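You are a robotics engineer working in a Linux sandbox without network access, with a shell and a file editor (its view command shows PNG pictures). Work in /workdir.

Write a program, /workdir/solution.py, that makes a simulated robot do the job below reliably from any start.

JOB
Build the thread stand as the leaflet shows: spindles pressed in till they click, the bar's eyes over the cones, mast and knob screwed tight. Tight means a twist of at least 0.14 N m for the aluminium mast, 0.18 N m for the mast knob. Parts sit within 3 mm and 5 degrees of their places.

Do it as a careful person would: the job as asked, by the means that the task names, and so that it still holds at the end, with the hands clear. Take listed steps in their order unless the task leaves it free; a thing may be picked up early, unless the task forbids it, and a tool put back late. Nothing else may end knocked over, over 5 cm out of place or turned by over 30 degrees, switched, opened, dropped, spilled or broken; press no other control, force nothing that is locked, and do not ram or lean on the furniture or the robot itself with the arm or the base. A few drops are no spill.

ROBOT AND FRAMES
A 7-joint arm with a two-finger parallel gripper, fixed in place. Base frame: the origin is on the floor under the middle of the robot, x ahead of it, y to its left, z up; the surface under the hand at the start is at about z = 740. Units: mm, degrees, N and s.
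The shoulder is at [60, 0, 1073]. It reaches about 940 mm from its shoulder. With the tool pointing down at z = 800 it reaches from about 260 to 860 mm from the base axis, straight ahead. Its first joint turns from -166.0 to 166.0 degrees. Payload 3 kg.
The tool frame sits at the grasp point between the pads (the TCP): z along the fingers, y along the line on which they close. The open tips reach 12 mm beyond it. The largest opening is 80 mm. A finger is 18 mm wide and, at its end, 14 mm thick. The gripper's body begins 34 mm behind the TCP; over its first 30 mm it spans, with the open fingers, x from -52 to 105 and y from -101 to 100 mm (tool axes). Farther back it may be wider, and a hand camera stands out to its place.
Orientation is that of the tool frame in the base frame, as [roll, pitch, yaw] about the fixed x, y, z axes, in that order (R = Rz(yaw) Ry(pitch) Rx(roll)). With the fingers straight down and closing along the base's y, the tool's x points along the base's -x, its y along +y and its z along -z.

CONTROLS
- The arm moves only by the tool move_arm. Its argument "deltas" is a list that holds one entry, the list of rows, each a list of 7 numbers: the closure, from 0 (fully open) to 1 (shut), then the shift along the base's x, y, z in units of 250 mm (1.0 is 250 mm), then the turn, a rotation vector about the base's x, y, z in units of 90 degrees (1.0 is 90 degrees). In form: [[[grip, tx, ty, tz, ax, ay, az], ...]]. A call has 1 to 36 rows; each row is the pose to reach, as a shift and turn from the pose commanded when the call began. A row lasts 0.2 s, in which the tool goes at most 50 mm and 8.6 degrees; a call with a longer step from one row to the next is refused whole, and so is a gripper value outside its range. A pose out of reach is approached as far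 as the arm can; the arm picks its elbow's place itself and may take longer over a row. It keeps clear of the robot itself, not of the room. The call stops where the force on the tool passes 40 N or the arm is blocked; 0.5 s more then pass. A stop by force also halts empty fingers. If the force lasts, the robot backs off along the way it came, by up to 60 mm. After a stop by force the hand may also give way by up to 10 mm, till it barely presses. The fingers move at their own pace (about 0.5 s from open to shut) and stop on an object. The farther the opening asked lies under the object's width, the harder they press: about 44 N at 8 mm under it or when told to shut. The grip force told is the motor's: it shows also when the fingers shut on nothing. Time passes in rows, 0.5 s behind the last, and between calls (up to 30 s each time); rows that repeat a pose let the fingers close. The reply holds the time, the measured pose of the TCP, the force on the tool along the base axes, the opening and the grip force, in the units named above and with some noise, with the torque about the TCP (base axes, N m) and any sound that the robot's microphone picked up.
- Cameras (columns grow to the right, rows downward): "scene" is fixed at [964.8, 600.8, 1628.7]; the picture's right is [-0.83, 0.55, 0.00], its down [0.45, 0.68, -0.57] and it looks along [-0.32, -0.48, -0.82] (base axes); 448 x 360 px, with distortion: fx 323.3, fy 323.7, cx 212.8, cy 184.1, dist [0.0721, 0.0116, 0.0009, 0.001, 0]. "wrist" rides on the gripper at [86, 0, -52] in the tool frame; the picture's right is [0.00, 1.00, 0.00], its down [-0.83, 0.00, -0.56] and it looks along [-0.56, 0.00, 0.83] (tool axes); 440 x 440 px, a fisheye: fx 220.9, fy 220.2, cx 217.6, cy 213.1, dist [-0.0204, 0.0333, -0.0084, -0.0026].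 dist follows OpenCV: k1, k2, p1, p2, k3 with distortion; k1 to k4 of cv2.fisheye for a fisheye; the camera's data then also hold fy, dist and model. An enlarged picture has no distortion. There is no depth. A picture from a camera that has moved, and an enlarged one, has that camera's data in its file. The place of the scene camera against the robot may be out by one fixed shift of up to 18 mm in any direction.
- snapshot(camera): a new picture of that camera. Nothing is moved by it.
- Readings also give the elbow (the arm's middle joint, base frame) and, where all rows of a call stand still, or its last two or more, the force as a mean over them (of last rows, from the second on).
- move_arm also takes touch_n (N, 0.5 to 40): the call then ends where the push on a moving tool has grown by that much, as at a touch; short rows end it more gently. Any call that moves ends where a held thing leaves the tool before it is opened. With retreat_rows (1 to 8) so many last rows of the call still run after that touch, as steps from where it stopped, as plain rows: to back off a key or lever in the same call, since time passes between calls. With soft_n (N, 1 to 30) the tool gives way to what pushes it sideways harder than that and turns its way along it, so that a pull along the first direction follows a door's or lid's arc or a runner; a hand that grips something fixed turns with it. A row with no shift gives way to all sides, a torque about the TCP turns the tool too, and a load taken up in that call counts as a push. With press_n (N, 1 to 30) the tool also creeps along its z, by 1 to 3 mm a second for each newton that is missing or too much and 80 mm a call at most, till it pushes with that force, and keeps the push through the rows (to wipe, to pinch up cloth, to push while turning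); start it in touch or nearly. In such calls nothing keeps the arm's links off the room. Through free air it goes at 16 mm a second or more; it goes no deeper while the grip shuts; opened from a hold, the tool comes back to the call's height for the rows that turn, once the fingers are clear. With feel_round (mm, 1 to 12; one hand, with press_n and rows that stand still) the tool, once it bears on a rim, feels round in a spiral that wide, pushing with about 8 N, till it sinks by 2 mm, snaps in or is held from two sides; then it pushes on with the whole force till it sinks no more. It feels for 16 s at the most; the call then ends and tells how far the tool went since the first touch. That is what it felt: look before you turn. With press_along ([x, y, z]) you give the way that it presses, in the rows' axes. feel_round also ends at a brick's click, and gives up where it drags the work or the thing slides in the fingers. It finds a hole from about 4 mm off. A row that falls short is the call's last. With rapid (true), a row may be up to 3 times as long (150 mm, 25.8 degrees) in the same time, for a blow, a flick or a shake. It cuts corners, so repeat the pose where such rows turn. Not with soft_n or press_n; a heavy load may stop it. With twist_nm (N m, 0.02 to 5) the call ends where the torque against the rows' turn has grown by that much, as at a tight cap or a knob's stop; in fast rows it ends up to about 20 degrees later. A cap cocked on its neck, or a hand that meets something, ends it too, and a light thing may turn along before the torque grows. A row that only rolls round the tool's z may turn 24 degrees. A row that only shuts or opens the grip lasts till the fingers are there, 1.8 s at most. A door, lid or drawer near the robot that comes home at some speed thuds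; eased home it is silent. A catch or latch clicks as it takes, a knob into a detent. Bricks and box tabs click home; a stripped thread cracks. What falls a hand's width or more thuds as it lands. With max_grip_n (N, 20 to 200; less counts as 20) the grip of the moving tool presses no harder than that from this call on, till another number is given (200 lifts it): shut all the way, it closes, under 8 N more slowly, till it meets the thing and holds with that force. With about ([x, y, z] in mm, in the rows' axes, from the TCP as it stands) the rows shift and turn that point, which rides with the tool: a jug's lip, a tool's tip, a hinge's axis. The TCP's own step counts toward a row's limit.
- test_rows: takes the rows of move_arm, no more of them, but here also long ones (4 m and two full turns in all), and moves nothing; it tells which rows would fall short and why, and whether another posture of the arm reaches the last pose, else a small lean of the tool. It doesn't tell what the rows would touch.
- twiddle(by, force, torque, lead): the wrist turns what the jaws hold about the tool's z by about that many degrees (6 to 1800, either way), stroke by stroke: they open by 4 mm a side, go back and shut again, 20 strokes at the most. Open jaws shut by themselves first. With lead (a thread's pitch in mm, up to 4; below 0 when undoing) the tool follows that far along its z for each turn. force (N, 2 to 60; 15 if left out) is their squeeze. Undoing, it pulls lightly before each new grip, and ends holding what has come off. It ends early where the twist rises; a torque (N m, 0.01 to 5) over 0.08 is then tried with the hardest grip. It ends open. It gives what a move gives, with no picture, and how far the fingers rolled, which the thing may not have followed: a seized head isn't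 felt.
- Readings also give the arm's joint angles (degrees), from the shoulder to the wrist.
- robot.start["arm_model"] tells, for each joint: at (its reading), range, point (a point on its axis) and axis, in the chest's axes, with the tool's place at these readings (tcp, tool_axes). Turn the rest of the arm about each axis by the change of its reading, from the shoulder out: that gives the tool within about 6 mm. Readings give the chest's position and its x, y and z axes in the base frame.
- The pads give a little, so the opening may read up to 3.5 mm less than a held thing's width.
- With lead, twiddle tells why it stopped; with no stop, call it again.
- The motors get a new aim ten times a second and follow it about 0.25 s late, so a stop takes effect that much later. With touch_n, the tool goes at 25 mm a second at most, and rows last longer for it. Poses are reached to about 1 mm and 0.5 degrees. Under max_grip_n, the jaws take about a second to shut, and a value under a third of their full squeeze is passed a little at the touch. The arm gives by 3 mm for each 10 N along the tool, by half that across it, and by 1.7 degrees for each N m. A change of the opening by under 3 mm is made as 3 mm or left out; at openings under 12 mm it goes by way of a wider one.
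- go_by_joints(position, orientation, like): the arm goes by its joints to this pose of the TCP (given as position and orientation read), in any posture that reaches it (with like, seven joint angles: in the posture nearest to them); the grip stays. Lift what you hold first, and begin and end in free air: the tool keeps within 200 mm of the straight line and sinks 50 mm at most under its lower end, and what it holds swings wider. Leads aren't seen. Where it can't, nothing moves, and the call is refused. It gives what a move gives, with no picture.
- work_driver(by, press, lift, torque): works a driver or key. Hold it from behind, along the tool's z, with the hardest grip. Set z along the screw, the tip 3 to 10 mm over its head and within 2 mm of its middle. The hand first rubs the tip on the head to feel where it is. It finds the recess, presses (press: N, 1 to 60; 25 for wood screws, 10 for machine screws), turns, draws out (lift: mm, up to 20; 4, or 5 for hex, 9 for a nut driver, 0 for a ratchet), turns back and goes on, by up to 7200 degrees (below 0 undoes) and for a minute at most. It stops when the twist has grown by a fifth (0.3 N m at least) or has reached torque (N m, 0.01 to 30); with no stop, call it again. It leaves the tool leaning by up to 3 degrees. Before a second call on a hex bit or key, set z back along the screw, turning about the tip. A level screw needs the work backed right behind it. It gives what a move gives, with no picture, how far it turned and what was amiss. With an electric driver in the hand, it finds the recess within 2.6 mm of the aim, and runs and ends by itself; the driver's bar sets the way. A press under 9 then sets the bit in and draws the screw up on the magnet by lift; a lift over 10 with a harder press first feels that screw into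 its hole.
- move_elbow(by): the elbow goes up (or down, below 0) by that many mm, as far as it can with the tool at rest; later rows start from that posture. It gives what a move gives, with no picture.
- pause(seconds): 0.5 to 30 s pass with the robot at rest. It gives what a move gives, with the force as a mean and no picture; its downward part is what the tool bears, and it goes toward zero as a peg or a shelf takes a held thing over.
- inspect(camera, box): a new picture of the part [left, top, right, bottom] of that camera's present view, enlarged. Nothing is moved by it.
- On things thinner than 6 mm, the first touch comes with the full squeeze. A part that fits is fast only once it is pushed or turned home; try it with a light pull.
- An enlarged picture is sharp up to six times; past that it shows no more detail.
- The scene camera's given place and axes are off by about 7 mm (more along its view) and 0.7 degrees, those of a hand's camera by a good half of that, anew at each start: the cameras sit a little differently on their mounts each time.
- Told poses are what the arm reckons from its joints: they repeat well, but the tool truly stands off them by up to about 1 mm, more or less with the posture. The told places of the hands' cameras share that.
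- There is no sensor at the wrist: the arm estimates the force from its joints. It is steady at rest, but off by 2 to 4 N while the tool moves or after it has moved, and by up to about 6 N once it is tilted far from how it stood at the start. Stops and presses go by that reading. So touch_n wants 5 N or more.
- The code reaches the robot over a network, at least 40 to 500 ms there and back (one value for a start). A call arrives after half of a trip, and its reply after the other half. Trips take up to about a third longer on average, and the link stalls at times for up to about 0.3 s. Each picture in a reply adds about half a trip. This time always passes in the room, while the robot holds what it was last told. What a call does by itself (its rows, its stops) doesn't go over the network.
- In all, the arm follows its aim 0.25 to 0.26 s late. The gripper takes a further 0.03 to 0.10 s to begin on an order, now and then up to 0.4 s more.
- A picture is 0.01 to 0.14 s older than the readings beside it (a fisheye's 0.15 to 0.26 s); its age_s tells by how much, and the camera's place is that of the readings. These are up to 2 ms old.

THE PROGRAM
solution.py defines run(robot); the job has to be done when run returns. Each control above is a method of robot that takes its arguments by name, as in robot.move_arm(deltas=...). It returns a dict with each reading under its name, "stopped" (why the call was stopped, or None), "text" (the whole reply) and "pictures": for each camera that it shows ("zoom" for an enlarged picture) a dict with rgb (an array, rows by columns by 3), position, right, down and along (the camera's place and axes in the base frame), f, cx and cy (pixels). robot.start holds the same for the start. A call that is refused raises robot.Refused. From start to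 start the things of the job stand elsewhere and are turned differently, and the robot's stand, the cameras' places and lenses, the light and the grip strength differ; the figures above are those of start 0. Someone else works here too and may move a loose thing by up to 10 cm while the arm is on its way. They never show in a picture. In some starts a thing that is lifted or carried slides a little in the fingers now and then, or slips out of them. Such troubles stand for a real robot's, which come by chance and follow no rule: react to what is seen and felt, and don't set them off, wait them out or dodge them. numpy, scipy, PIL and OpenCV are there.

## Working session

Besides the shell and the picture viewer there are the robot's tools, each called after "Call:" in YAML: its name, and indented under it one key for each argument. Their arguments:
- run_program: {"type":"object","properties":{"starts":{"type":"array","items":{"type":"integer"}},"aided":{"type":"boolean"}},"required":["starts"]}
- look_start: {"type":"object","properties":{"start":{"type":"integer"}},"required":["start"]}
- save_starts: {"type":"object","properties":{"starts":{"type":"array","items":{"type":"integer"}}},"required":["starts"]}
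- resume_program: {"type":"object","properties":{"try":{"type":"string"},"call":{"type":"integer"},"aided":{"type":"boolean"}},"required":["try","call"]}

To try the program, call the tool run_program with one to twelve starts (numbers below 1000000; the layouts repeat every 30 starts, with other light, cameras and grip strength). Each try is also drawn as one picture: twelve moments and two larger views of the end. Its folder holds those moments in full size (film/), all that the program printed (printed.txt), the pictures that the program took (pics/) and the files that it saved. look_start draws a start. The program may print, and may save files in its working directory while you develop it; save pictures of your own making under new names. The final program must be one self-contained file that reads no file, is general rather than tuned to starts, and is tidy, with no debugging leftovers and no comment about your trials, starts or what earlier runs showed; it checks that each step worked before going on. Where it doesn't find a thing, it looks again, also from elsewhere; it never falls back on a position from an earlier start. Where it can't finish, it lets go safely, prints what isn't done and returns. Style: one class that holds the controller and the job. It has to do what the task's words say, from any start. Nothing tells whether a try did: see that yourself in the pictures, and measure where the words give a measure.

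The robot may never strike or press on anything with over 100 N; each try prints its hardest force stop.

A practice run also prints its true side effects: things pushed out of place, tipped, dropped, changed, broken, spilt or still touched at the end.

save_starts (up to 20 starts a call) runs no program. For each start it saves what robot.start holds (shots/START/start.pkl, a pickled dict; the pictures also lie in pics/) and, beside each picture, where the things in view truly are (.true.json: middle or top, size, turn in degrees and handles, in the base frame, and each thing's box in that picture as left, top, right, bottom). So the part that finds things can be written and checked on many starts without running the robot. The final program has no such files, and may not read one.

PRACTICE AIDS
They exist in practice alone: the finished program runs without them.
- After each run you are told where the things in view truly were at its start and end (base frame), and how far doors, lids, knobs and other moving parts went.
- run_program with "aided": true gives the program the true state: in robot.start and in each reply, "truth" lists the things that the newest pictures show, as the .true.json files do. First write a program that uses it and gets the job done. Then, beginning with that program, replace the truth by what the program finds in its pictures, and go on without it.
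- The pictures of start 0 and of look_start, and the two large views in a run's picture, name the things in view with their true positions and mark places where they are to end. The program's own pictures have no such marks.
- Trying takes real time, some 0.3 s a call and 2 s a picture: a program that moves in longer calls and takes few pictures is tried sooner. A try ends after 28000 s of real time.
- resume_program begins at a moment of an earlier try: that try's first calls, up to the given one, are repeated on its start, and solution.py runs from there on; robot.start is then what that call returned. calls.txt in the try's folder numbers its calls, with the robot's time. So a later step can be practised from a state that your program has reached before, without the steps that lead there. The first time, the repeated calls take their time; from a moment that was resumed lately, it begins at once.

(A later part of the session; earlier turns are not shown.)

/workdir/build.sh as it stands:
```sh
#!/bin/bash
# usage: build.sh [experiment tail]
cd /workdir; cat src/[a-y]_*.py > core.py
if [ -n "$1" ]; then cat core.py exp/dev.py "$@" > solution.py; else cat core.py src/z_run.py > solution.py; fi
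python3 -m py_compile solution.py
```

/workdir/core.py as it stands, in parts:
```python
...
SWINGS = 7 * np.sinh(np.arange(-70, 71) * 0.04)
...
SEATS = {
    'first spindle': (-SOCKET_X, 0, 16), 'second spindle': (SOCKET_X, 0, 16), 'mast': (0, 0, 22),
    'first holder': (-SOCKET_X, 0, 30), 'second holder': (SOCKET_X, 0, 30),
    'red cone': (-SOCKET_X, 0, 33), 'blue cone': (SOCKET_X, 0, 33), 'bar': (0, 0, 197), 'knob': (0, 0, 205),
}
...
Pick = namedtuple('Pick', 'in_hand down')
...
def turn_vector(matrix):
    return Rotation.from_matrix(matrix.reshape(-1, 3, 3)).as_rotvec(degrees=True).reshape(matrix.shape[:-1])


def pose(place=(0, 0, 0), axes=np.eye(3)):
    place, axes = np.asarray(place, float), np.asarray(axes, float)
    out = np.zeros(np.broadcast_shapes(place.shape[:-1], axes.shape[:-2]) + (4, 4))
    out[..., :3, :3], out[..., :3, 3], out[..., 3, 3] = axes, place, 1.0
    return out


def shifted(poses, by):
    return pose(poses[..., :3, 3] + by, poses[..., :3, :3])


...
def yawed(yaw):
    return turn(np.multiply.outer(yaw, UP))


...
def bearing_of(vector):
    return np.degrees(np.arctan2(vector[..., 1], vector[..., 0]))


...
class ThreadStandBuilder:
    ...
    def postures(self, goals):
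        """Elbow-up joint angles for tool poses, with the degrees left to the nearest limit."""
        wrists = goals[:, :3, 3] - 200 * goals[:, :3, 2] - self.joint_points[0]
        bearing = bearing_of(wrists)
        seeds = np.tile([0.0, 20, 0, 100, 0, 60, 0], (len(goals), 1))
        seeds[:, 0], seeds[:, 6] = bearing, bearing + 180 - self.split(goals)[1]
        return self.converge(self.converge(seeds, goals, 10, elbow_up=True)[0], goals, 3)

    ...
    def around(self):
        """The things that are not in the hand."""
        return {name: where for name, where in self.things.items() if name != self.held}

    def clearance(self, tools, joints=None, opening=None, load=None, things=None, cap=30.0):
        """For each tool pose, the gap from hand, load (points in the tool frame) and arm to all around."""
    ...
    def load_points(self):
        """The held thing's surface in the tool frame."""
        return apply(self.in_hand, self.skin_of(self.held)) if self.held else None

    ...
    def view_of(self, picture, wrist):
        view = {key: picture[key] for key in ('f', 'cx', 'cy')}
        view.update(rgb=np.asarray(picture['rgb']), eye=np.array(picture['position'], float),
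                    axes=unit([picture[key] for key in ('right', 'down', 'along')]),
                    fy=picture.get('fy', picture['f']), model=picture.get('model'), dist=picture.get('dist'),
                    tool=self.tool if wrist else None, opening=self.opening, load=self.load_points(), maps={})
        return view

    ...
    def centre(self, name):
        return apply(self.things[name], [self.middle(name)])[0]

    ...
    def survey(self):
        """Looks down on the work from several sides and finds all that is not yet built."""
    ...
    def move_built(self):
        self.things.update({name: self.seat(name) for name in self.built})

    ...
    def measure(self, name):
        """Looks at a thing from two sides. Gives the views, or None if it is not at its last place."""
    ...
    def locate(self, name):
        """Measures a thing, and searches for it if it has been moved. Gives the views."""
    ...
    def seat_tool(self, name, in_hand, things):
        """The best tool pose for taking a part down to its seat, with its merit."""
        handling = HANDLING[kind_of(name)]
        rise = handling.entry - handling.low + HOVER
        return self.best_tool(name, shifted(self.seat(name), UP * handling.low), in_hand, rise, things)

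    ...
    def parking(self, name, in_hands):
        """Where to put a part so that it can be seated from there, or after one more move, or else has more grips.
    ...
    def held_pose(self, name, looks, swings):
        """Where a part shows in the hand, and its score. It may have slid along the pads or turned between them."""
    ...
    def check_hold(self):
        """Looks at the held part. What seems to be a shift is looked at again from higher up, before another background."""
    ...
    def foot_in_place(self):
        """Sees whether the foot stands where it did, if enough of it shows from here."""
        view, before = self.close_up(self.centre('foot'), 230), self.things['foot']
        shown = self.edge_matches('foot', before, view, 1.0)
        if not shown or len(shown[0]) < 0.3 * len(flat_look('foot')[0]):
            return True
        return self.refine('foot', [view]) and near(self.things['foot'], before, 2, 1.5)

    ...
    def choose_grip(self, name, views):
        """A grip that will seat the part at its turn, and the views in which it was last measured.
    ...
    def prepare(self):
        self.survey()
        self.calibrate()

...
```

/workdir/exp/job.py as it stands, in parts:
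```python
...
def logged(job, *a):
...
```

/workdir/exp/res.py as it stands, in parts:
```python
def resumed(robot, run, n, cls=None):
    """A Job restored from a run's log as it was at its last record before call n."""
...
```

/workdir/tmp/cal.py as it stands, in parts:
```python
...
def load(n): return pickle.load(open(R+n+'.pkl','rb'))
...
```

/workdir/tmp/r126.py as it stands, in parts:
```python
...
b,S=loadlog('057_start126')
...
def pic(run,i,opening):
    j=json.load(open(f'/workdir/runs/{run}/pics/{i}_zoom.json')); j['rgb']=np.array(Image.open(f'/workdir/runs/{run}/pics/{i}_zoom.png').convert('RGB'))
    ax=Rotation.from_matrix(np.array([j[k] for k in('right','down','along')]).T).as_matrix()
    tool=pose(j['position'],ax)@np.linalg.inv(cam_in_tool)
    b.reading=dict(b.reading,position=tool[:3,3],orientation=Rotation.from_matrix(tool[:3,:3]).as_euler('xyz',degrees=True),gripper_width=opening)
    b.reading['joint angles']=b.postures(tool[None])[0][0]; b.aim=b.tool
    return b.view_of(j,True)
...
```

```bash
cd /workdir/tmp; ls ../runs/056_start126/pics/*.json | head -14; cat > r126d.py <<'E'
from r126 import *
import r126, os
op=b.opening; E57=b.camera_error.copy(); T57=dict(b.things)
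ids=sorted(os.path.basename(f)[:-5] for f in glob.glob('/workdir/runs/056_start126/pics/*.json'))
def pic2(tag,opening):
    j=json.load(open(f'/workdir/runs/056_start126/pics/{tag}.json')); j['rgb']=np.array(Image.open(f'/workdir/runs/056_start126/pics/{tag}.png').convert('RGB'))
    ax=Rotation.from_matrix(np.array([j[k] for k in('right','down','along')]).T).as_matrix()
    tool=pose(j['position'],ax)@np.linalg.inv(cam_in_tool)
    b.reading=dict(b.reading,position=tool[:3,3],orientation=Rotation.from_matrix(tool[:3,:3]).as_euler('xyz',degrees=True),gripper_width=opening)
    b.reading['joint angles']=b.postures(tool[None])[0][0]; b.aim=b.tool
    return b.view_of(j,True)
queue=[t for t in ids if not t.startswith('000')]
OP=[79.9]
b.close_up=lambda *a,**k: pic2(queue.pop(0),OP[0]); b.snapshot=b.close_up
b.travel=lambda g:None; b.go_to_view=lambda *a,**k:None; b.rise=lambda h:None
b.things={}; b.held=None; b.built=[]; b.calibrated=False; b.camera_error=np.zeros(6); b.first_overviews=[]; b.overviews=[]
b.prepare(); print('error',b.camera_error,'057:',E57,queue[0])
print({n:b.centre(n).round().tolist() for n in b.things})
b.things['foot']=pose((508.6,568.5,740),yawed(55.0)); b.built=list(SEATS)[:7]; b.move_built()
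queue[:]=[t for t in ids if int(t[:3])>=344]; OP[0]=52
views=b.locate('bar'); tool,ih,_=b.choose_grip('bar',views); print('grip',np.linalg.inv(ih)[:3,3],turn_vector(ih[:3,:3]),tool[:3,3],queue)
queue[:]=['363_zoom','364_zoom','366_zoom','367_zoom']; OP[0]=op
b.held='bar'; b.in_hand=ih; b.picked=Pick(ih,-tool[2,:3]); b.misses=0
pic2('363_zoom',op); b.things['bar']=b.tool@ih
hp=b.held_pose
def spy(n,l,s):
    i,sc=hp(n,l,s); a=i@np.linalg.inv(ih); print(' seen',round(sc,2),a[:3,3],turn_vector(a[:3,:3])); return i,sc
b.held_pose=spy
b.check_hold()
print('seat',b.seat_tool('bar',b.in_hand,b.around()) is not None,'parking',b.parking('bar',[b.in_hand]) is not None)
pickle.dump(dict(error=b.camera_error,ih=ih,down=b.picked.down,things=b.things,seen=b.in_hand),open('s126.pkl','wb'))
E
python3 r126d.py
```

```text
../runs/056_start126/pics/000_scene.json
../runs/056_start126/pics/000_wrist.json
../runs/056_start126/pics/006_zoom.json
../runs/056_start126/pics/007_wrist.json
../runs/056_start126/pics/012_zoom.json
../runs/056_start126/pics/015_zoom.json
../runs/056_start126/pics/017_zoom.json
../runs/056_start126/pics/020_zoom.json
../runs/056_start126/pics/022_zoom.json
../runs/056_start126/pics/025_zoom.json
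../runs/056_start126/pics/027_zoom.json
../runs/056_start126/pics/030_zoom.json
../runs/056_start126/pics/033_zoom.json
../runs/056_start126/pics/037_zoom.json
error [ 0.24  2.52 -3.09  0.18  0.12 -0.18] 057: [ 0.01  2.36 -3.08  0.16  0.13 -0.18] 033_zoom
{'foot': [509.0, 566.0, 758.0], 'leaflet': [292.0, 431.0, 872.0], 'first spindle': [332.0, 695.0, 800.0], 'second spindle': [289.0, 738.0, 800.0], 'mast': [238.0, 788.0, 844.0], 'bar': [363.0, 792.0, 760.0], 'first holder': [699.0, 267.0, 763.0], 'second holder': [672.0, 371.0, 765.0], 'red cone': [601.0, 309.0, 791.0], 'blue cone': [508.0, 411.0, 762.0], 'knob': [284.0, 643.0, 748.0], 'rack': [314.0, 777.0, 754.0], 'tray': [685.0, 402.0, 744.0]}
grip [68.   -1.6  15.39] [171.1    1.26 -17.98] [409.98 741.99 772.02] ['353_zoom', '362_zoom', '363_zoom', '364_zoom', '366_zoom', '367_zoom']
 seen 0.28 [0.64 1.99 1.92] [ 4.69 -3.39 -0.02]
 seen 0.27 [0.64 1.85 1.89] [ 4.34 -3.38 -0.05]
seat True parking True
```

```bash
cd /workdir/tmp; python3 - <<'E'
import json,glob,os
for f in sorted(glob.glob('/workdir/runs/056_start126/pics/*.json'))[2:]:
    j=json.load(open(f)); print(os.path.basename(f)[:-5],j['position'],j['along'],j['f'])
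E
sed -n 258,340p ../src/d_match.py
```

```text
006_zoom [306.3, 561.7, 1189.7] [0.0015, -0.0007, -1.0] 238.1
007_wrist [306.4, 561.7, 1189.7] [0.0011, -0.0006, -1.0] 220.9
012_zoom [206.4, 606.6, 1189.1] [-0.0029, -0.0071, -1.0] 237.3
015_zoom [426.1, 477.0, 1189.1] [-0.0005, -0.0003, -1.0] 238.1
017_zoom [579.6, 273.6, 1189.2] [-0.0043, -0.0034, -1.0] 238.6
020_zoom [622.1, 632.3, 943.7] [-0.4844, -0.2764, -0.8301] 446.4
022_zoom [575.4, 455.9, 942.3] [-0.2844, 0.4893, -0.8244] 443.0
025_zoom [397.4, 503.2, 943.6] [0.4854, 0.2821, -0.8275] 443.0
027_zoom [417.7, 660.2, 942.5] [0.3947, -0.4023, -0.826] 442.4
030_zoom [508.8, 569.6, 983.1] [0.0039, -0.0047, -1.0] 443.5
033_zoom [382.4, 484.1, 973.0] [0.4862, -0.283, -0.8267] 703.9
037_zoom [470.0, 269.6, 973.6] [0.1463, 0.5407, -0.8283] 703.9
046_zoom [488.6, 435.4, 890.4] [0.1474, -0.2666, -0.9525] 329.5
059_zoom [19.5, 645.1, 868.3] [-0.1725, -0.1761, -0.9692] 418.4
060_zoom [19.5, 645.1, 868.3] [-0.1725, -0.1761, -0.9692] 353.1
067_zoom [103.3, 728.5, 973.4] [-0.4037, -0.3946, -0.8254] 705.2
071_zoom [-97.4, 522.2, 973.4] [0.4036, 0.3974, -0.8241] 701.9
076_zoom [13.1, 633.5, 907.3] [-0.1519, -0.1569, -0.9759] 355.4
085_zoom [79.4, 680.6, 820.9] [-0.8101, -0.5694, -0.1392] 418.4
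086_zoom [79.4, 680.6, 820.9] [-0.8101, -0.5694, -0.1393] 430.5
093_zoom [102.7, 727.7, 1004.2] [-0.399, -0.3988, -0.8257] 704.5
095_zoom [-39.1, 765.9, 1002.8] [0.1467, -0.543, -0.8268] 703.9
099_zoom [476.5, 695.5, 1011.8] [-0.5618, 0.0006, -0.8273] 704.5
101_zoom [331.2, 550.0, 1011.4] [0.0013, 0.5644, -0.8255] 704.5
104_zoom [332.1, 609.1, 934.0] [-0.0038, 0.5644, -0.8255] 415.8
112_zoom [450.9, 436.1, 931.2] [0.1787, 0.5327, -0.8272] 379.5
113_zoom [450.8, 436.0, 931.1] [0.1786, 0.5324, -0.8274] 418.4
114_zoom [450.8, 436.1, 931.1] [0.1786, 0.5324, -0.8275] 735.8
125_zoom [289.2, 592.7, 1012.8] [0.0024, 0.5613, -0.8277] 711.3
127_zoom [149.1, 703.2, 1009.4] [0.541, 0.1455, -0.8284] 703.9
130_zoom [203.0, 730.1, 934.6] [0.5613, 0.0553, -0.8258] 413.5
138_zoom [457.5, 635.6, 931.3] [0.5472, -0.1309, -0.8267] 246.7
139_zoom [457.3, 635.7, 931.2] [0.5472, -0.1309, -0.8267] 418.4
140_zoom [457.2, 635.7, 931.2] [0.5472, -0.1309, -0.8267] 735.8
148_zoom [78.3, 746.3, 1083.4] [0.5482, 0.1404, -0.8245] 467.9
150_zoom [281.9, 630.5, 1083.0] [-0.1413, 0.5453, -0.8262] 470.9
157_zoom [254.1, 698.9, 1008.4] [-0.1212, 0.6334, -0.7642] 243.5
163_zoom [481.4, 479.7, 1010.3] [0.2048, 0.6097, -0.7657] 407.9
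164_zoom [481.3, 479.7, 1010.2] [0.2049, 0.6099, -0.7656] 418.4
165_zoom [481.3, 479.7, 1010.1] [0.2049, 0.6098, -0.7656] 980.1
189_zoom [552.6, 408.5, 1098.4] [-0.1444, 0.5434, -0.8269] 467.9
191_zoom [349.3, 525.7, 1099.0] [0.5443, 0.1498, -0.8254] 470.3
193_zoom [575.4, 300.4, 951.0] [0.5409, -0.1454, -0.8284] 997.1
196_zoom [665.7, 143.6, 950.3] [0.1514, 0.5413, -0.8272] 997.1
201_zoom [726.2, 172.2, 853.1] [-0.1965, 0.7163, -0.6695] 574.1
209_zoom [554.6, 556.3, 965.2] [-0.5054, -0.2461, -0.827] 256.4
212_zoom [669.2, 568.8, 992.9] [-0.5632, 0.0017, -0.8263] 442.4
215_zoom [508.2, 407.2, 993.6] [-0.0002, 0.5595, -0.8288] 441.4
218_zoom [553.5, 558.2, 965.2] [-0.5102, -0.2389, -0.8262] 418.4
226_zoom [565.9, 430.7, 973.4] [-0.3947, 0.3974, -0.8284] 995.8
228_zoom [384.2, 430.5, 973.8] [0.3964, 0.3962, -0.8282] 997.1
230_zoom [560.6, 308.0, 953.0] [0.4858, 0.2766, -0.8292] 995.8
232_zoom [736.7, 260.2, 951.4] [-0.2791, 0.4896, -0.8261] 995.8
236_zoom [687.1, 285.3, 877.5] [-0.0968, 0.5559, -0.8256] 608.2
239_zoom [706.3, 247.1, 951.5] [-0.1436, 0.5445, -0.8264] 997.1
243_zoom [206.8, 606.9, 1189.0] [-0.0054, -0.0066, -1.0] 239.8
247_zoom [426.5, 477.7, 1189.4] [-0.0041, -0.0022, -1.0] 240.7
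249_zoom [579.4, 272.7, 1189.3] [-0.0063, 0.0012, -1.0] 239.5
251_zoom [792.8, 421.5, 979.6] [-0.2861, -0.0759, -0.9552] 995.8
254_zoom [726.4, 274.7, 950.6] [0.0005, 0.5633, -0.8263] 997.1
259_zoom [747.9, 319.5, 877.5] [-0.1418, 0.5391, -0.8303] 605.7
267_zoom [533.4, 529.9, 965.5] [0.0506, 0.561, -0.8262] 258.9
268_zoom [533.5, 529.9, 965.5] [0.0506, 0.5611, -0.8262] 418.4
275_zoom [652.5, 552.0, 973.7] [-0.4842, 0.2802, -0.8289] 1001.1
279_zoom [450.8, 707.5, 973.6] [0.3952, -0.3992, -0.8273] 995.8
281_zoom [527.6, 434.4, 1003.0] [0.2829, -0.4835, -0.8284] 703.9
283_zoom [475.0, 235.8, 1002.1] [0.4928, 0.2767, -0.8249] 705.2
287_zoom [530.1, 259.6, 927.0] [0.4604, 0.3196, -0.8282] 418.4
297_zoom [555.7, 551.7, 1022.6] [-0.529, -0.1961, -0.8257] 346.3
298_zoom [555.9, 551.5, 1023.4] [-0.5298, -0.1957, -0.8252] 418.4
299_zoom [555.9, 551.5, 1023.4] [-0.5298, -0.1957, -0.8252] 735.1
306_zoom [620.1, 521.5, 1036.3] [-0.5642, 0.0016, -0.8256] 704.5
308_zoom [473.4, 377.5, 1035.5] [-0.0001, 0.5634, -0.8262] 704.5
311_zoom [126.1, 698.8, 1005.2] [-0.4889, -0.2796, -0.8264] 705.2
314_zoom [-38.5, 765.3, 1002.4] [0.1431, -0.5432, -0.8274] 704.5
320_zoom [-7.4, 712.1, 927.4] [0.0475, -0.5595, -0.8275] 418.4
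329_zoom [532.9, 530.0, 1023.0] [0.051, 0.5633, -0.8247] 345.9
330_zoom [532.9, 530.2, 1023.0] [0.0504, 0.5633, -0.8248] 418.4
331_zoom [532.9, 530.1, 1022.9] [0.0504, 0.5632, -0.8248] 735.1
339_zoom [580.2, 476.1, 1036.6] [-0.1477, 0.5429, -0.8267] 703.9
342_zoom [396.8, 618.5, 1034.2] [0.5635, 0.0016, -0.826] 701.9
344_zoom [256.0, 683.0, 983.9] [0.3949, 0.3991, -0.8275] 587.1
348_zoom [419.5, 823.7, 967.9] [-0.2568, -0.1475, -0.9551] 460.4
353_zoom [474.2, 671.1, 853.5] [-0.4431, 0.5755, -0.6875] 339.9
362_zoom [409.5, 438.8, 1026.5] [0.4915, 0.5343, -0.6878] 515.4
363_zoom [409.3, 439.0, 1026.4] [0.4913, 0.5341, -0.688] 418.4
364_zoom [409.3, 439.0, 1026.4] [0.4913, 0.5341, -0.6881] 102.6
366_zoom [409.5, 439.1, 1052.3] [0.4913, 0.5341, -0.688] 418.4
367_zoom [409.5, 439.1, 1052.3] [0.4913, 0.5341, -0.688] 102.6

    def search(self, name, views):
        """The pose within reach that best explains the views, and its score. Places that have changed come first."""
        kind, middle = kind_of(name), self.middle(name)
        loose, width = name in SEATS, np.ptp(self.bounds(kind), axis=0)[:2].min()
        step = {'leaflet': 16.0, 'tray': 12.0, 'foot': 8.0, 'cone': 8.0}.get(kind, 5.0)
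        places = np.array(list(itertools.product(np.arange(-1000, 1000, step), repeat=2)))
        places = places[(np.hypot(*places.T) < 1000) & (np.hypot(*places.T) > 250)]
        if 'foot' in self.things and name != 'foot':
            places = places[np.linalg.norm(places - self.things['foot'][:2, 3], axis=1) < (650 if loose else 480)]
        taken = [(self.centre(other), 0.8 * width) for other in self.around() if other != name and kind_of(other) == kind]
        for centre, radius in taken + [(centre, 30) for other, centre in self.ruled_out if other == name]:
            places = places[np.linalg.norm(places - centre[:2], axis=1) > radius]
        colour = np.bincount(self.look_of(name)[3]).argmax()

        def stands_out(centres):
            return self.novelty(views, centres) if kind in ('spindle', 'mast') else self.set_off(name, views, centres)
        found = []
        for (tilt, height), support in itertools.product(RESTS[kind], (0, BOARD, 2 * BOARD) if loose else (0,)):
            round_ = kind in TURNED and tilt % 180 == 0
            yaws = np.arange(0, 180 if kind in ('bar', 'tray') else 360, 360 if round_ else 15 if kind in TURNED else 6.0)
            axes = yawed(yaws) @ turn([tilt, 0.0, 0])
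            centres = np.c_[places, np.full(len(places), TABLE + support + height)]
            share = self.colour_share(views, centres, colour, width / 4)
            weight = stands_out(centres) * (1 + self.novelty(views, centres))
            likely = np.argsort(-share * weight * (share > 0.4))[:min(np.sum(share > 0.4), 24000 // len(axes))]
            poses = pose(centres[likely, None] - axes @ middle, axes).reshape(-1, 4, 4)
            scores = np.concatenate([self.score(name, poses[i:i + 2000], views, 0.7 * step, thin=3)
                                     for i in range(0, len(poses), 2000)] + [[]]) * np.repeat(weight[likely], len(axes))
            best = np.argsort(-scores)[:200]
            found += [(scores[i], poses[i]) for i in best[self.has_room(name, poses[best])]]
        starts, marks = [], np.vstack([middle, np.diag([0, 0, 30] if kind in TURNED else [60, 0, 0])])
        for _, where in sorted(found, key=lambda item: -item[0]):
            if len(starts) < 10 and all(np.abs(apply(where - other, marks)).max() > 2 * step for other in starts):
                starts.append(where)
        if not starts:
            return None, 0.0
        ends = self.climb(name, np.array(starts), views, self.slack(name) * (1 if loose else step / 8), blur=0.6 * step)
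        centres = apply(ends, [middle])[:, 0]
        scores = self.score(name, ends, views, 2.0, covers=self.covers(name, ends, views))
        scores *= self.has_room(name, ends) * stands_out(centres)
        best = np.argmax(scores * (1 + self.novelty(views, centres)) + (scores > FOUND))
        return ends[best], scores[best]

    def has_room(self, name, poses):
        """Which poses do not have a part within another thing, save where it is made to fit."""
        room = np.full(len(poses), np.inf)
        if name in SEATS and name != 'bar':
            core = apply(poses, np.outer((0.4, 1, 1.6), self.middle(name)))
            for kind, where in self.bodies(name):
                if kind in ('rack', 'tray', 'foot', 'leaflet'):
                    room = np.minimum(room, np.median(distance_to(kind, apply(np.linalg.inv(where), core)), axis=1))
        return (room > 2.5) | (poses[:, 2, 2] > 0.9) & (name != 'knob')

    def set_off(self, name, views, places):
        """How far the surroundings of places suit a thing, from 0 to 1: the knob is no corner of something orange."""
        if name != 'knob':
            return np.ones(len(places))
        return np.clip(1.9 - 5 * self.colour_share(views, places, list(COLOURS).index('orange'), 30.0), 0, 1)

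    def novelty(self, views, places):
        """How far places look other than in the first overviews, from near 0 to 1."""
        def colours(view):
            at = self.pixel_index(view, self.project(view, places)[0])
            return np.where(self.open_pixels(view)[at][:, None], cv2.GaussianBlur(self.shades(view), (0, 0), 1.8)[at], np.nan)
        before = np.array([colours(view) for view in self.first_overviews or views])
        change = np.array([np.fmin.reduce(np.linalg.norm(colours(view) - before, axis=2)) for view in views])
        return np.clip(np.nansum(change, axis=0) / (np.isfinite(change).sum(axis=0) + 0.1) / 0.2, 0.05, 1)

    def colour_share(self, views, places, colour, size):
        """The mean share of a colour within `size` mm of places, over the views that show them."""
        total, count = np.zeros((2, len(places)))
        for view in views:
            pixels, distance = self.project(view, places)
            at = self.pixel_index(view, pixels)
            seen = self.open_pixels(view)[at]
            if seen.any():
                blur = size * view['f'] / np.median(distance[seen])
                total += seen * cv2.GaussianBlur(self.colour_map(view)[colour], (0, 0), blur)[at]
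                count += seen
        return total / np.maximum(count, 1) - 0.2 / (count + 1)
```

```bash
cd /workdir/tmp; python3 - <<'E'
s=open('r126d.py').read()
s=s.replace("b.things['foot']=pose((508.6,568.5,740),yawed(55.0)); b.built=list(SEATS)[:7]; b.move_built()",
'''queue[:]=['212_zoom','215_zoom']; b.built=list(SEATS)[:3]; b.move_built(); b.measure('foot'); print('foot',b.centre('foot'),bearing_of(b.things['foot'][:3,0]))
queue[:]=['093_zoom','095_zoom']; b.things['blue cone']=pose((13,633,740)); print(b.measure('blue cone') is not None,b.centre('blue cone'))
b.built=list(SEATS)[:4]; b.move_built()
queue[:]=['243_zoom','247_zoom','249_zoom']; del b.things['second holder']; b.survey()
print({n:b.centre(n).round().tolist() for n in b.things})
b.built=list(SEATS)[:7]; b.move_built()''')
s=s.replace("hp=b.held_pose","queue.insert(0,'362_zoom'); f0=b.things['foot']; print('foot in place',b.foot_in_place(),(b.things['foot']-f0)[:3,3])\nhp=b.held_pose")
s+='''
print('clearance',b.clearance(b.tool[None],load=b.load_points()))
'''
open('r126e.py','w').write(s)
E
python3 r126e.py
```

```text
error [ 0.24  2.52 -3.09  0.18  0.12 -0.18] 057: [ 0.01  2.36 -3.08  0.16  0.13 -0.18] 033_zoom
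{'foot': [509.0, 566.0, 758.0], 'leaflet': [292.0, 431.0, 872.0], 'first spindle': [332.0, 695.0, 800.0], 'second spindle': [289.0, 738.0, 800.0], 'mast': [238.0, 788.0, 844.0], 'bar': [363.0, 792.0, 760.0], 'first holder': [699.0, 267.0, 763.0], 'second holder': [672.0, 371.0, 765.0], 'red cone': [601.0, 309.0, 791.0], 'blue cone': [508.0, 411.0, 762.0], 'knob': [284.0, 643.0, 748.0], 'rack': [314.0, 777.0, 754.0], 'tray': [685.0, 402.0, 744.0]}
foot [508.24 568.72 757.5 ] 54.95630659095789
True [ -0.84 625.57 792.03]
{'foot': [508.0, 569.0, 758.0], 'leaflet': [292.0, 431.0, 872.0], 'first spindle': [475.0, 521.0, 808.0], 'second spindle': [542.0, 616.0, 808.0], 'mast': [508.0, 569.0, 858.0], 'bar': [364.0, 792.0, 759.0], 'first holder': [475.0, 521.0, 786.0], 'red cone': [601.0, 309.0, 791.0], 'blue cone': [2.0, 626.0, 795.0], 'knob': [283.0, 643.0, 750.0], 'rack': [314.0, 777.0, 754.0], 'tray': [685.0, 402.0, 744.0], 'second holder': [727.0, 404.0, 763.0]}
grip [68.   -1.6  15.39] [171.1    1.26 -17.98] [409.98 741.99 772.02] ['353_zoom', '362_zoom', '363_zoom', '364_zoom', '366_zoom', '367_zoom']
foot in place True [0.01 0.16 0.  ]
 seen 0.28 [0.64 1.99 1.92] [ 4.69 -3.39 -0.02]
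 seen 0.27 [0.64 1.85 1.89] [ 4.34 -3.38 -0.05]
seat True parking True
clearance [30.]
```

```bash
cd /workdir/tmp; cat > r126f.py <<'E'
from r126 import *
s=pickle.load(open('s126.pkl','rb')); b.things=s['things']; b.camera_error=s['error']; rng=np.random.default_rng(int(sys.argv[1]))
for k in range(int(sys.argv[2])):
    op=rng.uniform(17,22); miss=rng.normal(size=3)*(.9,0,.9)
    V={i:pic('056_start126',i,op) for i in (363,364,366,367)}
    b.picked=Pick(shifted(s['ih'],miss),s['down'])
    b.in_hand=b.picked.in_hand; b.things['bar']=b.tool@b.in_hand
    ih,sc=b.held_pose('bar',[[V[363],V[366]],[V[364],V[367]]],SWINGS)
    a=ih@np.linalg.inv(b.picked.in_hand); w=b.tool@ih
    print(k,round(op,1),miss,round(sc,2),a[:3,3],turn_vector(a[:3,:3]),'seat',b.seat_tool('bar',ih,b.around()) is not None,flush=True)
E
python3 r126f.py 1 30 > o1.txt & python3 r126f.py 2 30 > o2.txt; wait; cat o1.txt o2.txt
```

```text
0 19.6 [ 0.74  0.   -1.17] 0.27 [0.64 1.7  2.34] [ 4.12 -3.22 -0.06] seat True
1 18.6 [ 0.4  -0.    0.52] 0.27 [0.48 1.77 1.16] [ 4.06 -3.35 -0.07] seat True
2 19.7 [0.26 0.   0.49] 0.27 [0.49 1.89 1.32] [ 4.46 -3.36 -0.05] seat True
3 18.6 [-0.15 -0.    0.54] 0.25 [0.52 2.11 1.6 ] [ 4.87 -3.41 -0.01] seat True
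4 17.7 [-0.26 -0.   -0.23] 0.26 [0.67 2.01 2.31] [ 4.59 -3.41 -0.02] seat True
5 20.8 [-0.25  0.    0.91] 0.27 [0.51 1.83 1.31] [ 4.4  -3.43 -0.07] seat True
6 21.8 [-1.7  -0.   -0.38] 0.29 [0.98 1.4  3.27] [ 3.49 -3.57 -0.09] seat True
7 17.8 [ 0.2  0.  -1. ] 0.26 [0.77 1.88 2.59] [ 4.4  -3.32 -0.03] seat True
8 20.9 [1.84 0.   0.6 ] 0.27 [0.15 1.88 0.13] [ 4.51 -3.13 -0.07] seat True
9 19.6 [-1.48  0.    0.1 ] 0.27 [0.84 1.82 2.84] [ 4.33 -3.58 -0.04] seat True
10 21.3 [-0.61 -0.   -0.85] 0.29 [0.82 1.4  2.94] [ 3.54 -3.41 -0.1 ] seat True
11 19.5 [ 0.09  0.   -0.46] 0.27 [0.65 1.78 2.23] [ 4.28 -3.35 -0.05] seat True
12 21.1 [ 0.8   0.   -0.74] 0.28 [0.61 1.66 1.92] [ 4.14 -3.24 -0.08] seat True
13 21.0 [-0.45  0.   -0.96] 0.29 [0.81 1.31 2.92] [ 3.24 -3.38 -0.1 ] seat True
14 21.3 [-0.02 -0.   -0.28] 0.28 [0.66 1.7  2.13] [ 4.28 -3.36 -0.07] seat True
15 17.0 [ 0.25 -0.   -1.  ] 0.26 [0.67 1.91 2.59] [ 4.35 -3.31 -0.03] seat True
16 18.4 [-0.42  0.    0.68] 0.25 [0.53 2.24 1.7 ] [ 5.05 -3.46  0.01] seat True
17 21.8 [ 0.23  0.   -0.27] 0.28 [0.64 1.67 1.94] [ 4.18 -3.34 -0.09] seat True
18 19.1 [0.68 0.   0.81] 0.27 [0.34 1.81 0.77] [ 4.19 -3.32 -0.08] seat True
19 21.6 [-1.33 -0.   -0.4 ] 0.28 [0.85 1.54 3.1 ] [ 3.85 -3.52 -0.08] seat True
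20 18.2 [ 0.17 -0.   -1.08] 0.26 [0.78 1.87 2.67] [ 4.39 -3.32 -0.03] seat True
21 17.3 [ 0.61 -0.   -0.  ] 0.26 [0.49 2.1  1.52] [ 4.74 -3.3  -0.01] seat True
22 18.6 [0.42 0.   0.23] 0.26 [0.49 2.01 1.44] [ 4.7  -3.32 -0.03] seat True
23 17.0 [-0.23  0.   -2.03] 0.27 [0.96 1.75 3.74] [ 4.   -3.35 -0.02] seat True
24 20.2 [ 0.03 -0.    0.3 ] 0.26 [0.52 1.96 1.67] [ 4.73 -3.38 -0.03] seat True
25 19.2 [ 0.78 -0.    0.6 ] 0.27 [0.34 1.79 0.86] [ 4.18 -3.29 -0.08] seat True
26 18.7 [ 0.34 -0.   -1.36] 0.27 [0.78 1.71 2.76] [ 4.13 -3.28 -0.06] seat True
27 18.2 [-0.1  -0.    0.13] 0.26 [0.64 1.99 1.87] [ 4.55 -3.4  -0.03] seat True
28 20.8 [0.77 0.   0.01] 0.27 [0.47 1.79 1.35] [ 4.35 -3.27 -0.07] seat True
29 19.1 [ 0.42 -0.    0.6 ] 0.27 [0.37 1.8  1.12] [ 4.21 -3.34 -0.07] seat True
0 18.3 [-0.47 -0.   -2.2 ] 0.27 [0.96 1.22 3.91] [ 2.83 -3.32 -0.07] seat True
1 20.0 [ 1.03 -0.    0.7 ] 0.27 [0.31 1.78 0.6 ] [ 4.21 -3.26 -0.09] seat True
2 18.4 [-0.5   0.   -0.28] 0.26 [0.68 1.89 2.49] [ 4.38 -3.43 -0.04] seat True
3 19.2 [-0.71  0.   -0.09] 0.26 [0.69 1.94 2.5 ] [ 4.58 -3.46 -0.02] seat True
4 21.8 [-0.55  0.   -0.8 ] 0.29 [0.81 1.32 2.84] [ 3.3  -3.4  -0.11] seat True
5 18.7 [0.17 0.   0.37] 0.26 [0.51 2.03 1.51] [ 4.76 -3.36 -0.02] seat True
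6 18.6 [ 0.7   0.   -1.47] 0.27 [0.76 1.71 2.58] [ 4.1  -3.22 -0.06] seat True
7 17.5 [-1.35  0.    0.12] 0.24 [0.83 2.04 2.75] [ 4.62 -3.56 -0.01] seat True
8 20.4 [0.65 0.   0.26] 0.27 [0.47 1.76 1.23] [ 4.21 -3.3  -0.08] seat True
9 19.6 [ 0.78 -0.   -0.38] 0.26 [0.5  1.89 1.69] [ 4.56 -3.25 -0.04] seat True
10 21.5 [ 1.62 -0.   -0.97] 0.28 [0.46 1.61 1.55] [ 3.96 -3.11 -0.09] seat True
11 20.5 [ 0.87 -0.    1.19] 0.26 [0.21 1.96 0.34] [ 4.66 -3.29 -0.05] seat True
12 17.5 [ 1.02  0.   -1.28] 0.26 [0.61 1.95 2.25] [ 4.59 -3.18 -0.02] seat True
13 21.5 [1.09 0.   0.9 ] 0.27 [0.3  1.87 0.39] [ 4.58 -3.25 -0.07] seat True
14 20.0 [ 0.25 -0.   -0.69] 0.27 [0.66 1.74 2.31] [ 4.24 -3.32 -0.06] seat True
15 17.9 [-0.18 -0.   -0.09] 0.26 [0.65 1.9  2.11] [ 4.36 -3.4  -0.04] seat True
16 21.2 [-0.96 -0.   -2.19] 0.29 [1.12 1.11 4.24] [ 2.73 -3.4  -0.09] seat True
17 20.1 [ 0.07  0.   -0.01] 0.27 [0.64 1.81 1.86] [ 4.34 -3.38 -0.06] seat True
18 19.9 [ 0.43 -0.   -1.13] 0.28 [0.66 1.64 2.53] [ 4.04 -3.27 -0.07] seat True
19 18.1 [1.59 0.   0.37] 0.27 [0.29 1.78 0.45] [ 4.03 -3.18 -0.08] seat True
20 18.5 [-0.62  0.   -0.09] 0.25 [0.69 2.08 2.46] [ 4.77 -3.46 -0.01] seat True
21 18.5 [-0.12 -0.    0.17] 0.25 [0.64 2.09 1.87] [ 4.77 -3.41 -0.01] seat True
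22 21.9 [-0.75  0.   -0.6 ] 0.29 [0.82 1.4  2.83] [ 3.52 -3.44 -0.1 ] seat True
23 18.9 [-0.75 -0.    0.04] 0.26 [0.69 1.96 2.42] [ 4.61 -3.47 -0.02] seat True
24 17.7 [-0.63 -0.   -0.74] 0.26 [0.82 1.89 2.95] [ 4.35 -3.43 -0.02] seat True
25 20.1 [-0.24  0.    0.82] 0.27 [0.51 1.92 1.4 ] [ 4.53 -3.43 -0.05] seat True
26 17.3 [ 2.21  0.   -0.41] 0.27 [0.29 1.71 0.67] [ 3.72 -3.06 -0.07] seat True
27 17.3 [-0.94  0.   -0.86] 0.26 [0.95 1.74 3.22] [ 3.89 -3.48 -0.03] seat True
28 21.5 [-1.77  0.   -0.14] 0.28 [0.86 1.65 3.19] [ 4.1  -3.58 -0.07] seat True
29 21.9 [1.51 0.   0.04] 0.29 [0.31 1.68 0.79] [ 4.07 -3.16 -0.1 ] seat True
```

```bash
cd /workdir; cat > exp/x.py <<'E'
def run(robot):
    print({k: v for k, v in robot.start.items() if k not in ('pictures', 'arm_model', 'truth')})
    b = resumed(robot, '057_start126', 477)
    s = pickle.load(open('/workdir/tmp/s126.pkl', 'rb'))
    b.things, b.camera_error, b.held, b.in_hand = dict(s['things']), s['error'], 'bar', s['ih']
    b.picked, b.misses, b.built = Pick(s['ih'], s['down']), 0, list(SEATS)[:7]
    b.things['bar'] = b.tool @ b.in_hand
    def job():
        r = robot.inspect(camera='wrist', box=[100, 100, 300, 300]); print(list(r), {k: v for k, v in r['pictures']['zoom'].items() if k != 'rgb'}, r['pictures']['zoom']['rgb'].dtype)
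        print('foot', b.foot_in_place())
        b.check_hold()
        print('RESULT seat', b.seat_tool('bar', b.in_hand, b.around()) is not None, b.clearance(b.tool[None], load=b.load_points()))
    b.run = job
    logged(b)
E
./build.sh exp/job.py exp/res.py exp/x.py
```

```text
(no output)
```

Call:
resume_program:
  try: "056_start126"
  call: 321
  aided: true

```text
start 126: the program ran to its end; ended at 793 s after 7 calls; force stops 0; side effects: cone guide is still touched; picture: runs/058_start126/film.png
truly, at the start (base frame, mm): oblong iron foot middle [509.0, 565.0, 757.0], turned 57.0 degrees; cone holder middle [699.0, 266.0, 762.0], turned 168.0 degrees; red thread cone middle [600.0, 307.0, 792.0], turned -40.0 degrees; cone holder middle [672.0, 370.0, 764.0], turned -27.0 degrees; blue thread cone middle [507.0, 409.0, 762.0], turned -94.0 degrees; thread guide bar middle [363.0, 790.0, 760.0], turned 135.0 degrees; wooden spindle middle [332.0, 694.0, 800.0], turned 135.0 degrees; wooden spindle middle [289.0, 736.0, 800.0], turned 135.0 degrees; aluminium mast middle [238.0, 787.0, 844.0], turned 135.0 degrees; mast knob middle [283.0, 642.0, 748.0], turned 67.0 degrees; thread stand leaflet middle [292.0, 428.0, 873.0], turned 139.0 degrees
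truly, at the end (base frame, mm): oblong iron foot middle [508.0, 567.0, 757.0], turned 55.0 degrees; cone holder middle [474.0, 520.0, 786.0], turned -113.0 degrees; red thread cone middle [474.0, 521.0, 825.0], turned 125.0 degrees; cone holder middle [541.0, 615.0, 786.0], turned -46.0 degrees; blue thread cone middle [542.0, 615.0, 825.0], turned 39.0 degrees; thread guide bar middle [508.0, 568.0, 1009.0], turned 55.0 degrees; aluminium mast middle [508.0, 567.0, 858.0], turned 106.0 degrees; mast knob middle [283.0, 642.0, 748.0], turned 67.0 degrees; thread stand leaflet middle [292.0, 428.0, 873.0], turned 139.0 degrees; cone board middle [685.0, 401.0, 744.0], turned 135.0 degrees; mast board middle [314.0, 775.0, 754.0], turned 135.0 degrees
{'stopped': None, 'text': 'clock: 788.8\nposition: [467.8, 514.0, 994.7]\norientation: [-172.0, 11.7, -123.4]\nforce: [0.3, 0.7, -2.0]\nwrist_torque: [-0.08, -0.19, 0.05]\ngripper_width: 19.2\nfinger_force: 34.3\njoint angles: [51.9, 17.5, 0.9, 110.4, -11.5, 40.5, 4.9]\nelbow: [165.8, 137.1, 1350.1]\nchest position: [0.1, 0.0, 1073.1]\nchest axes: [[1.0, 0.0, 0.0], [0.0, 1.0, 0.0], [0.0, 0.0, 1.0]]', 'clock': 788.8, 'position': [467.8, 514.0, 994.7], 'orientation': [-172.0, 11.7, -123.4], 'force': [0.3, 0.7, -2.0], 'wrist_torque': [-0.08, -0.19, 0.05], 'gripper_width': 19.2, 'finger_force': 34.3, 'joint angles': [51.9, 17.5, 0.9, 110.4, -11.5, 40.5, 4.9], 'elbow': [165.8, 137.1, 1350.1], 'chest position': [0.1, 0.0, 1073.1], 'chest axes': [[1.0, 0.0, 0.0], [0.0, 1.0, 0.0], [0.0, 0.0, 1.0]]}
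RESULT seat True [30.]
```

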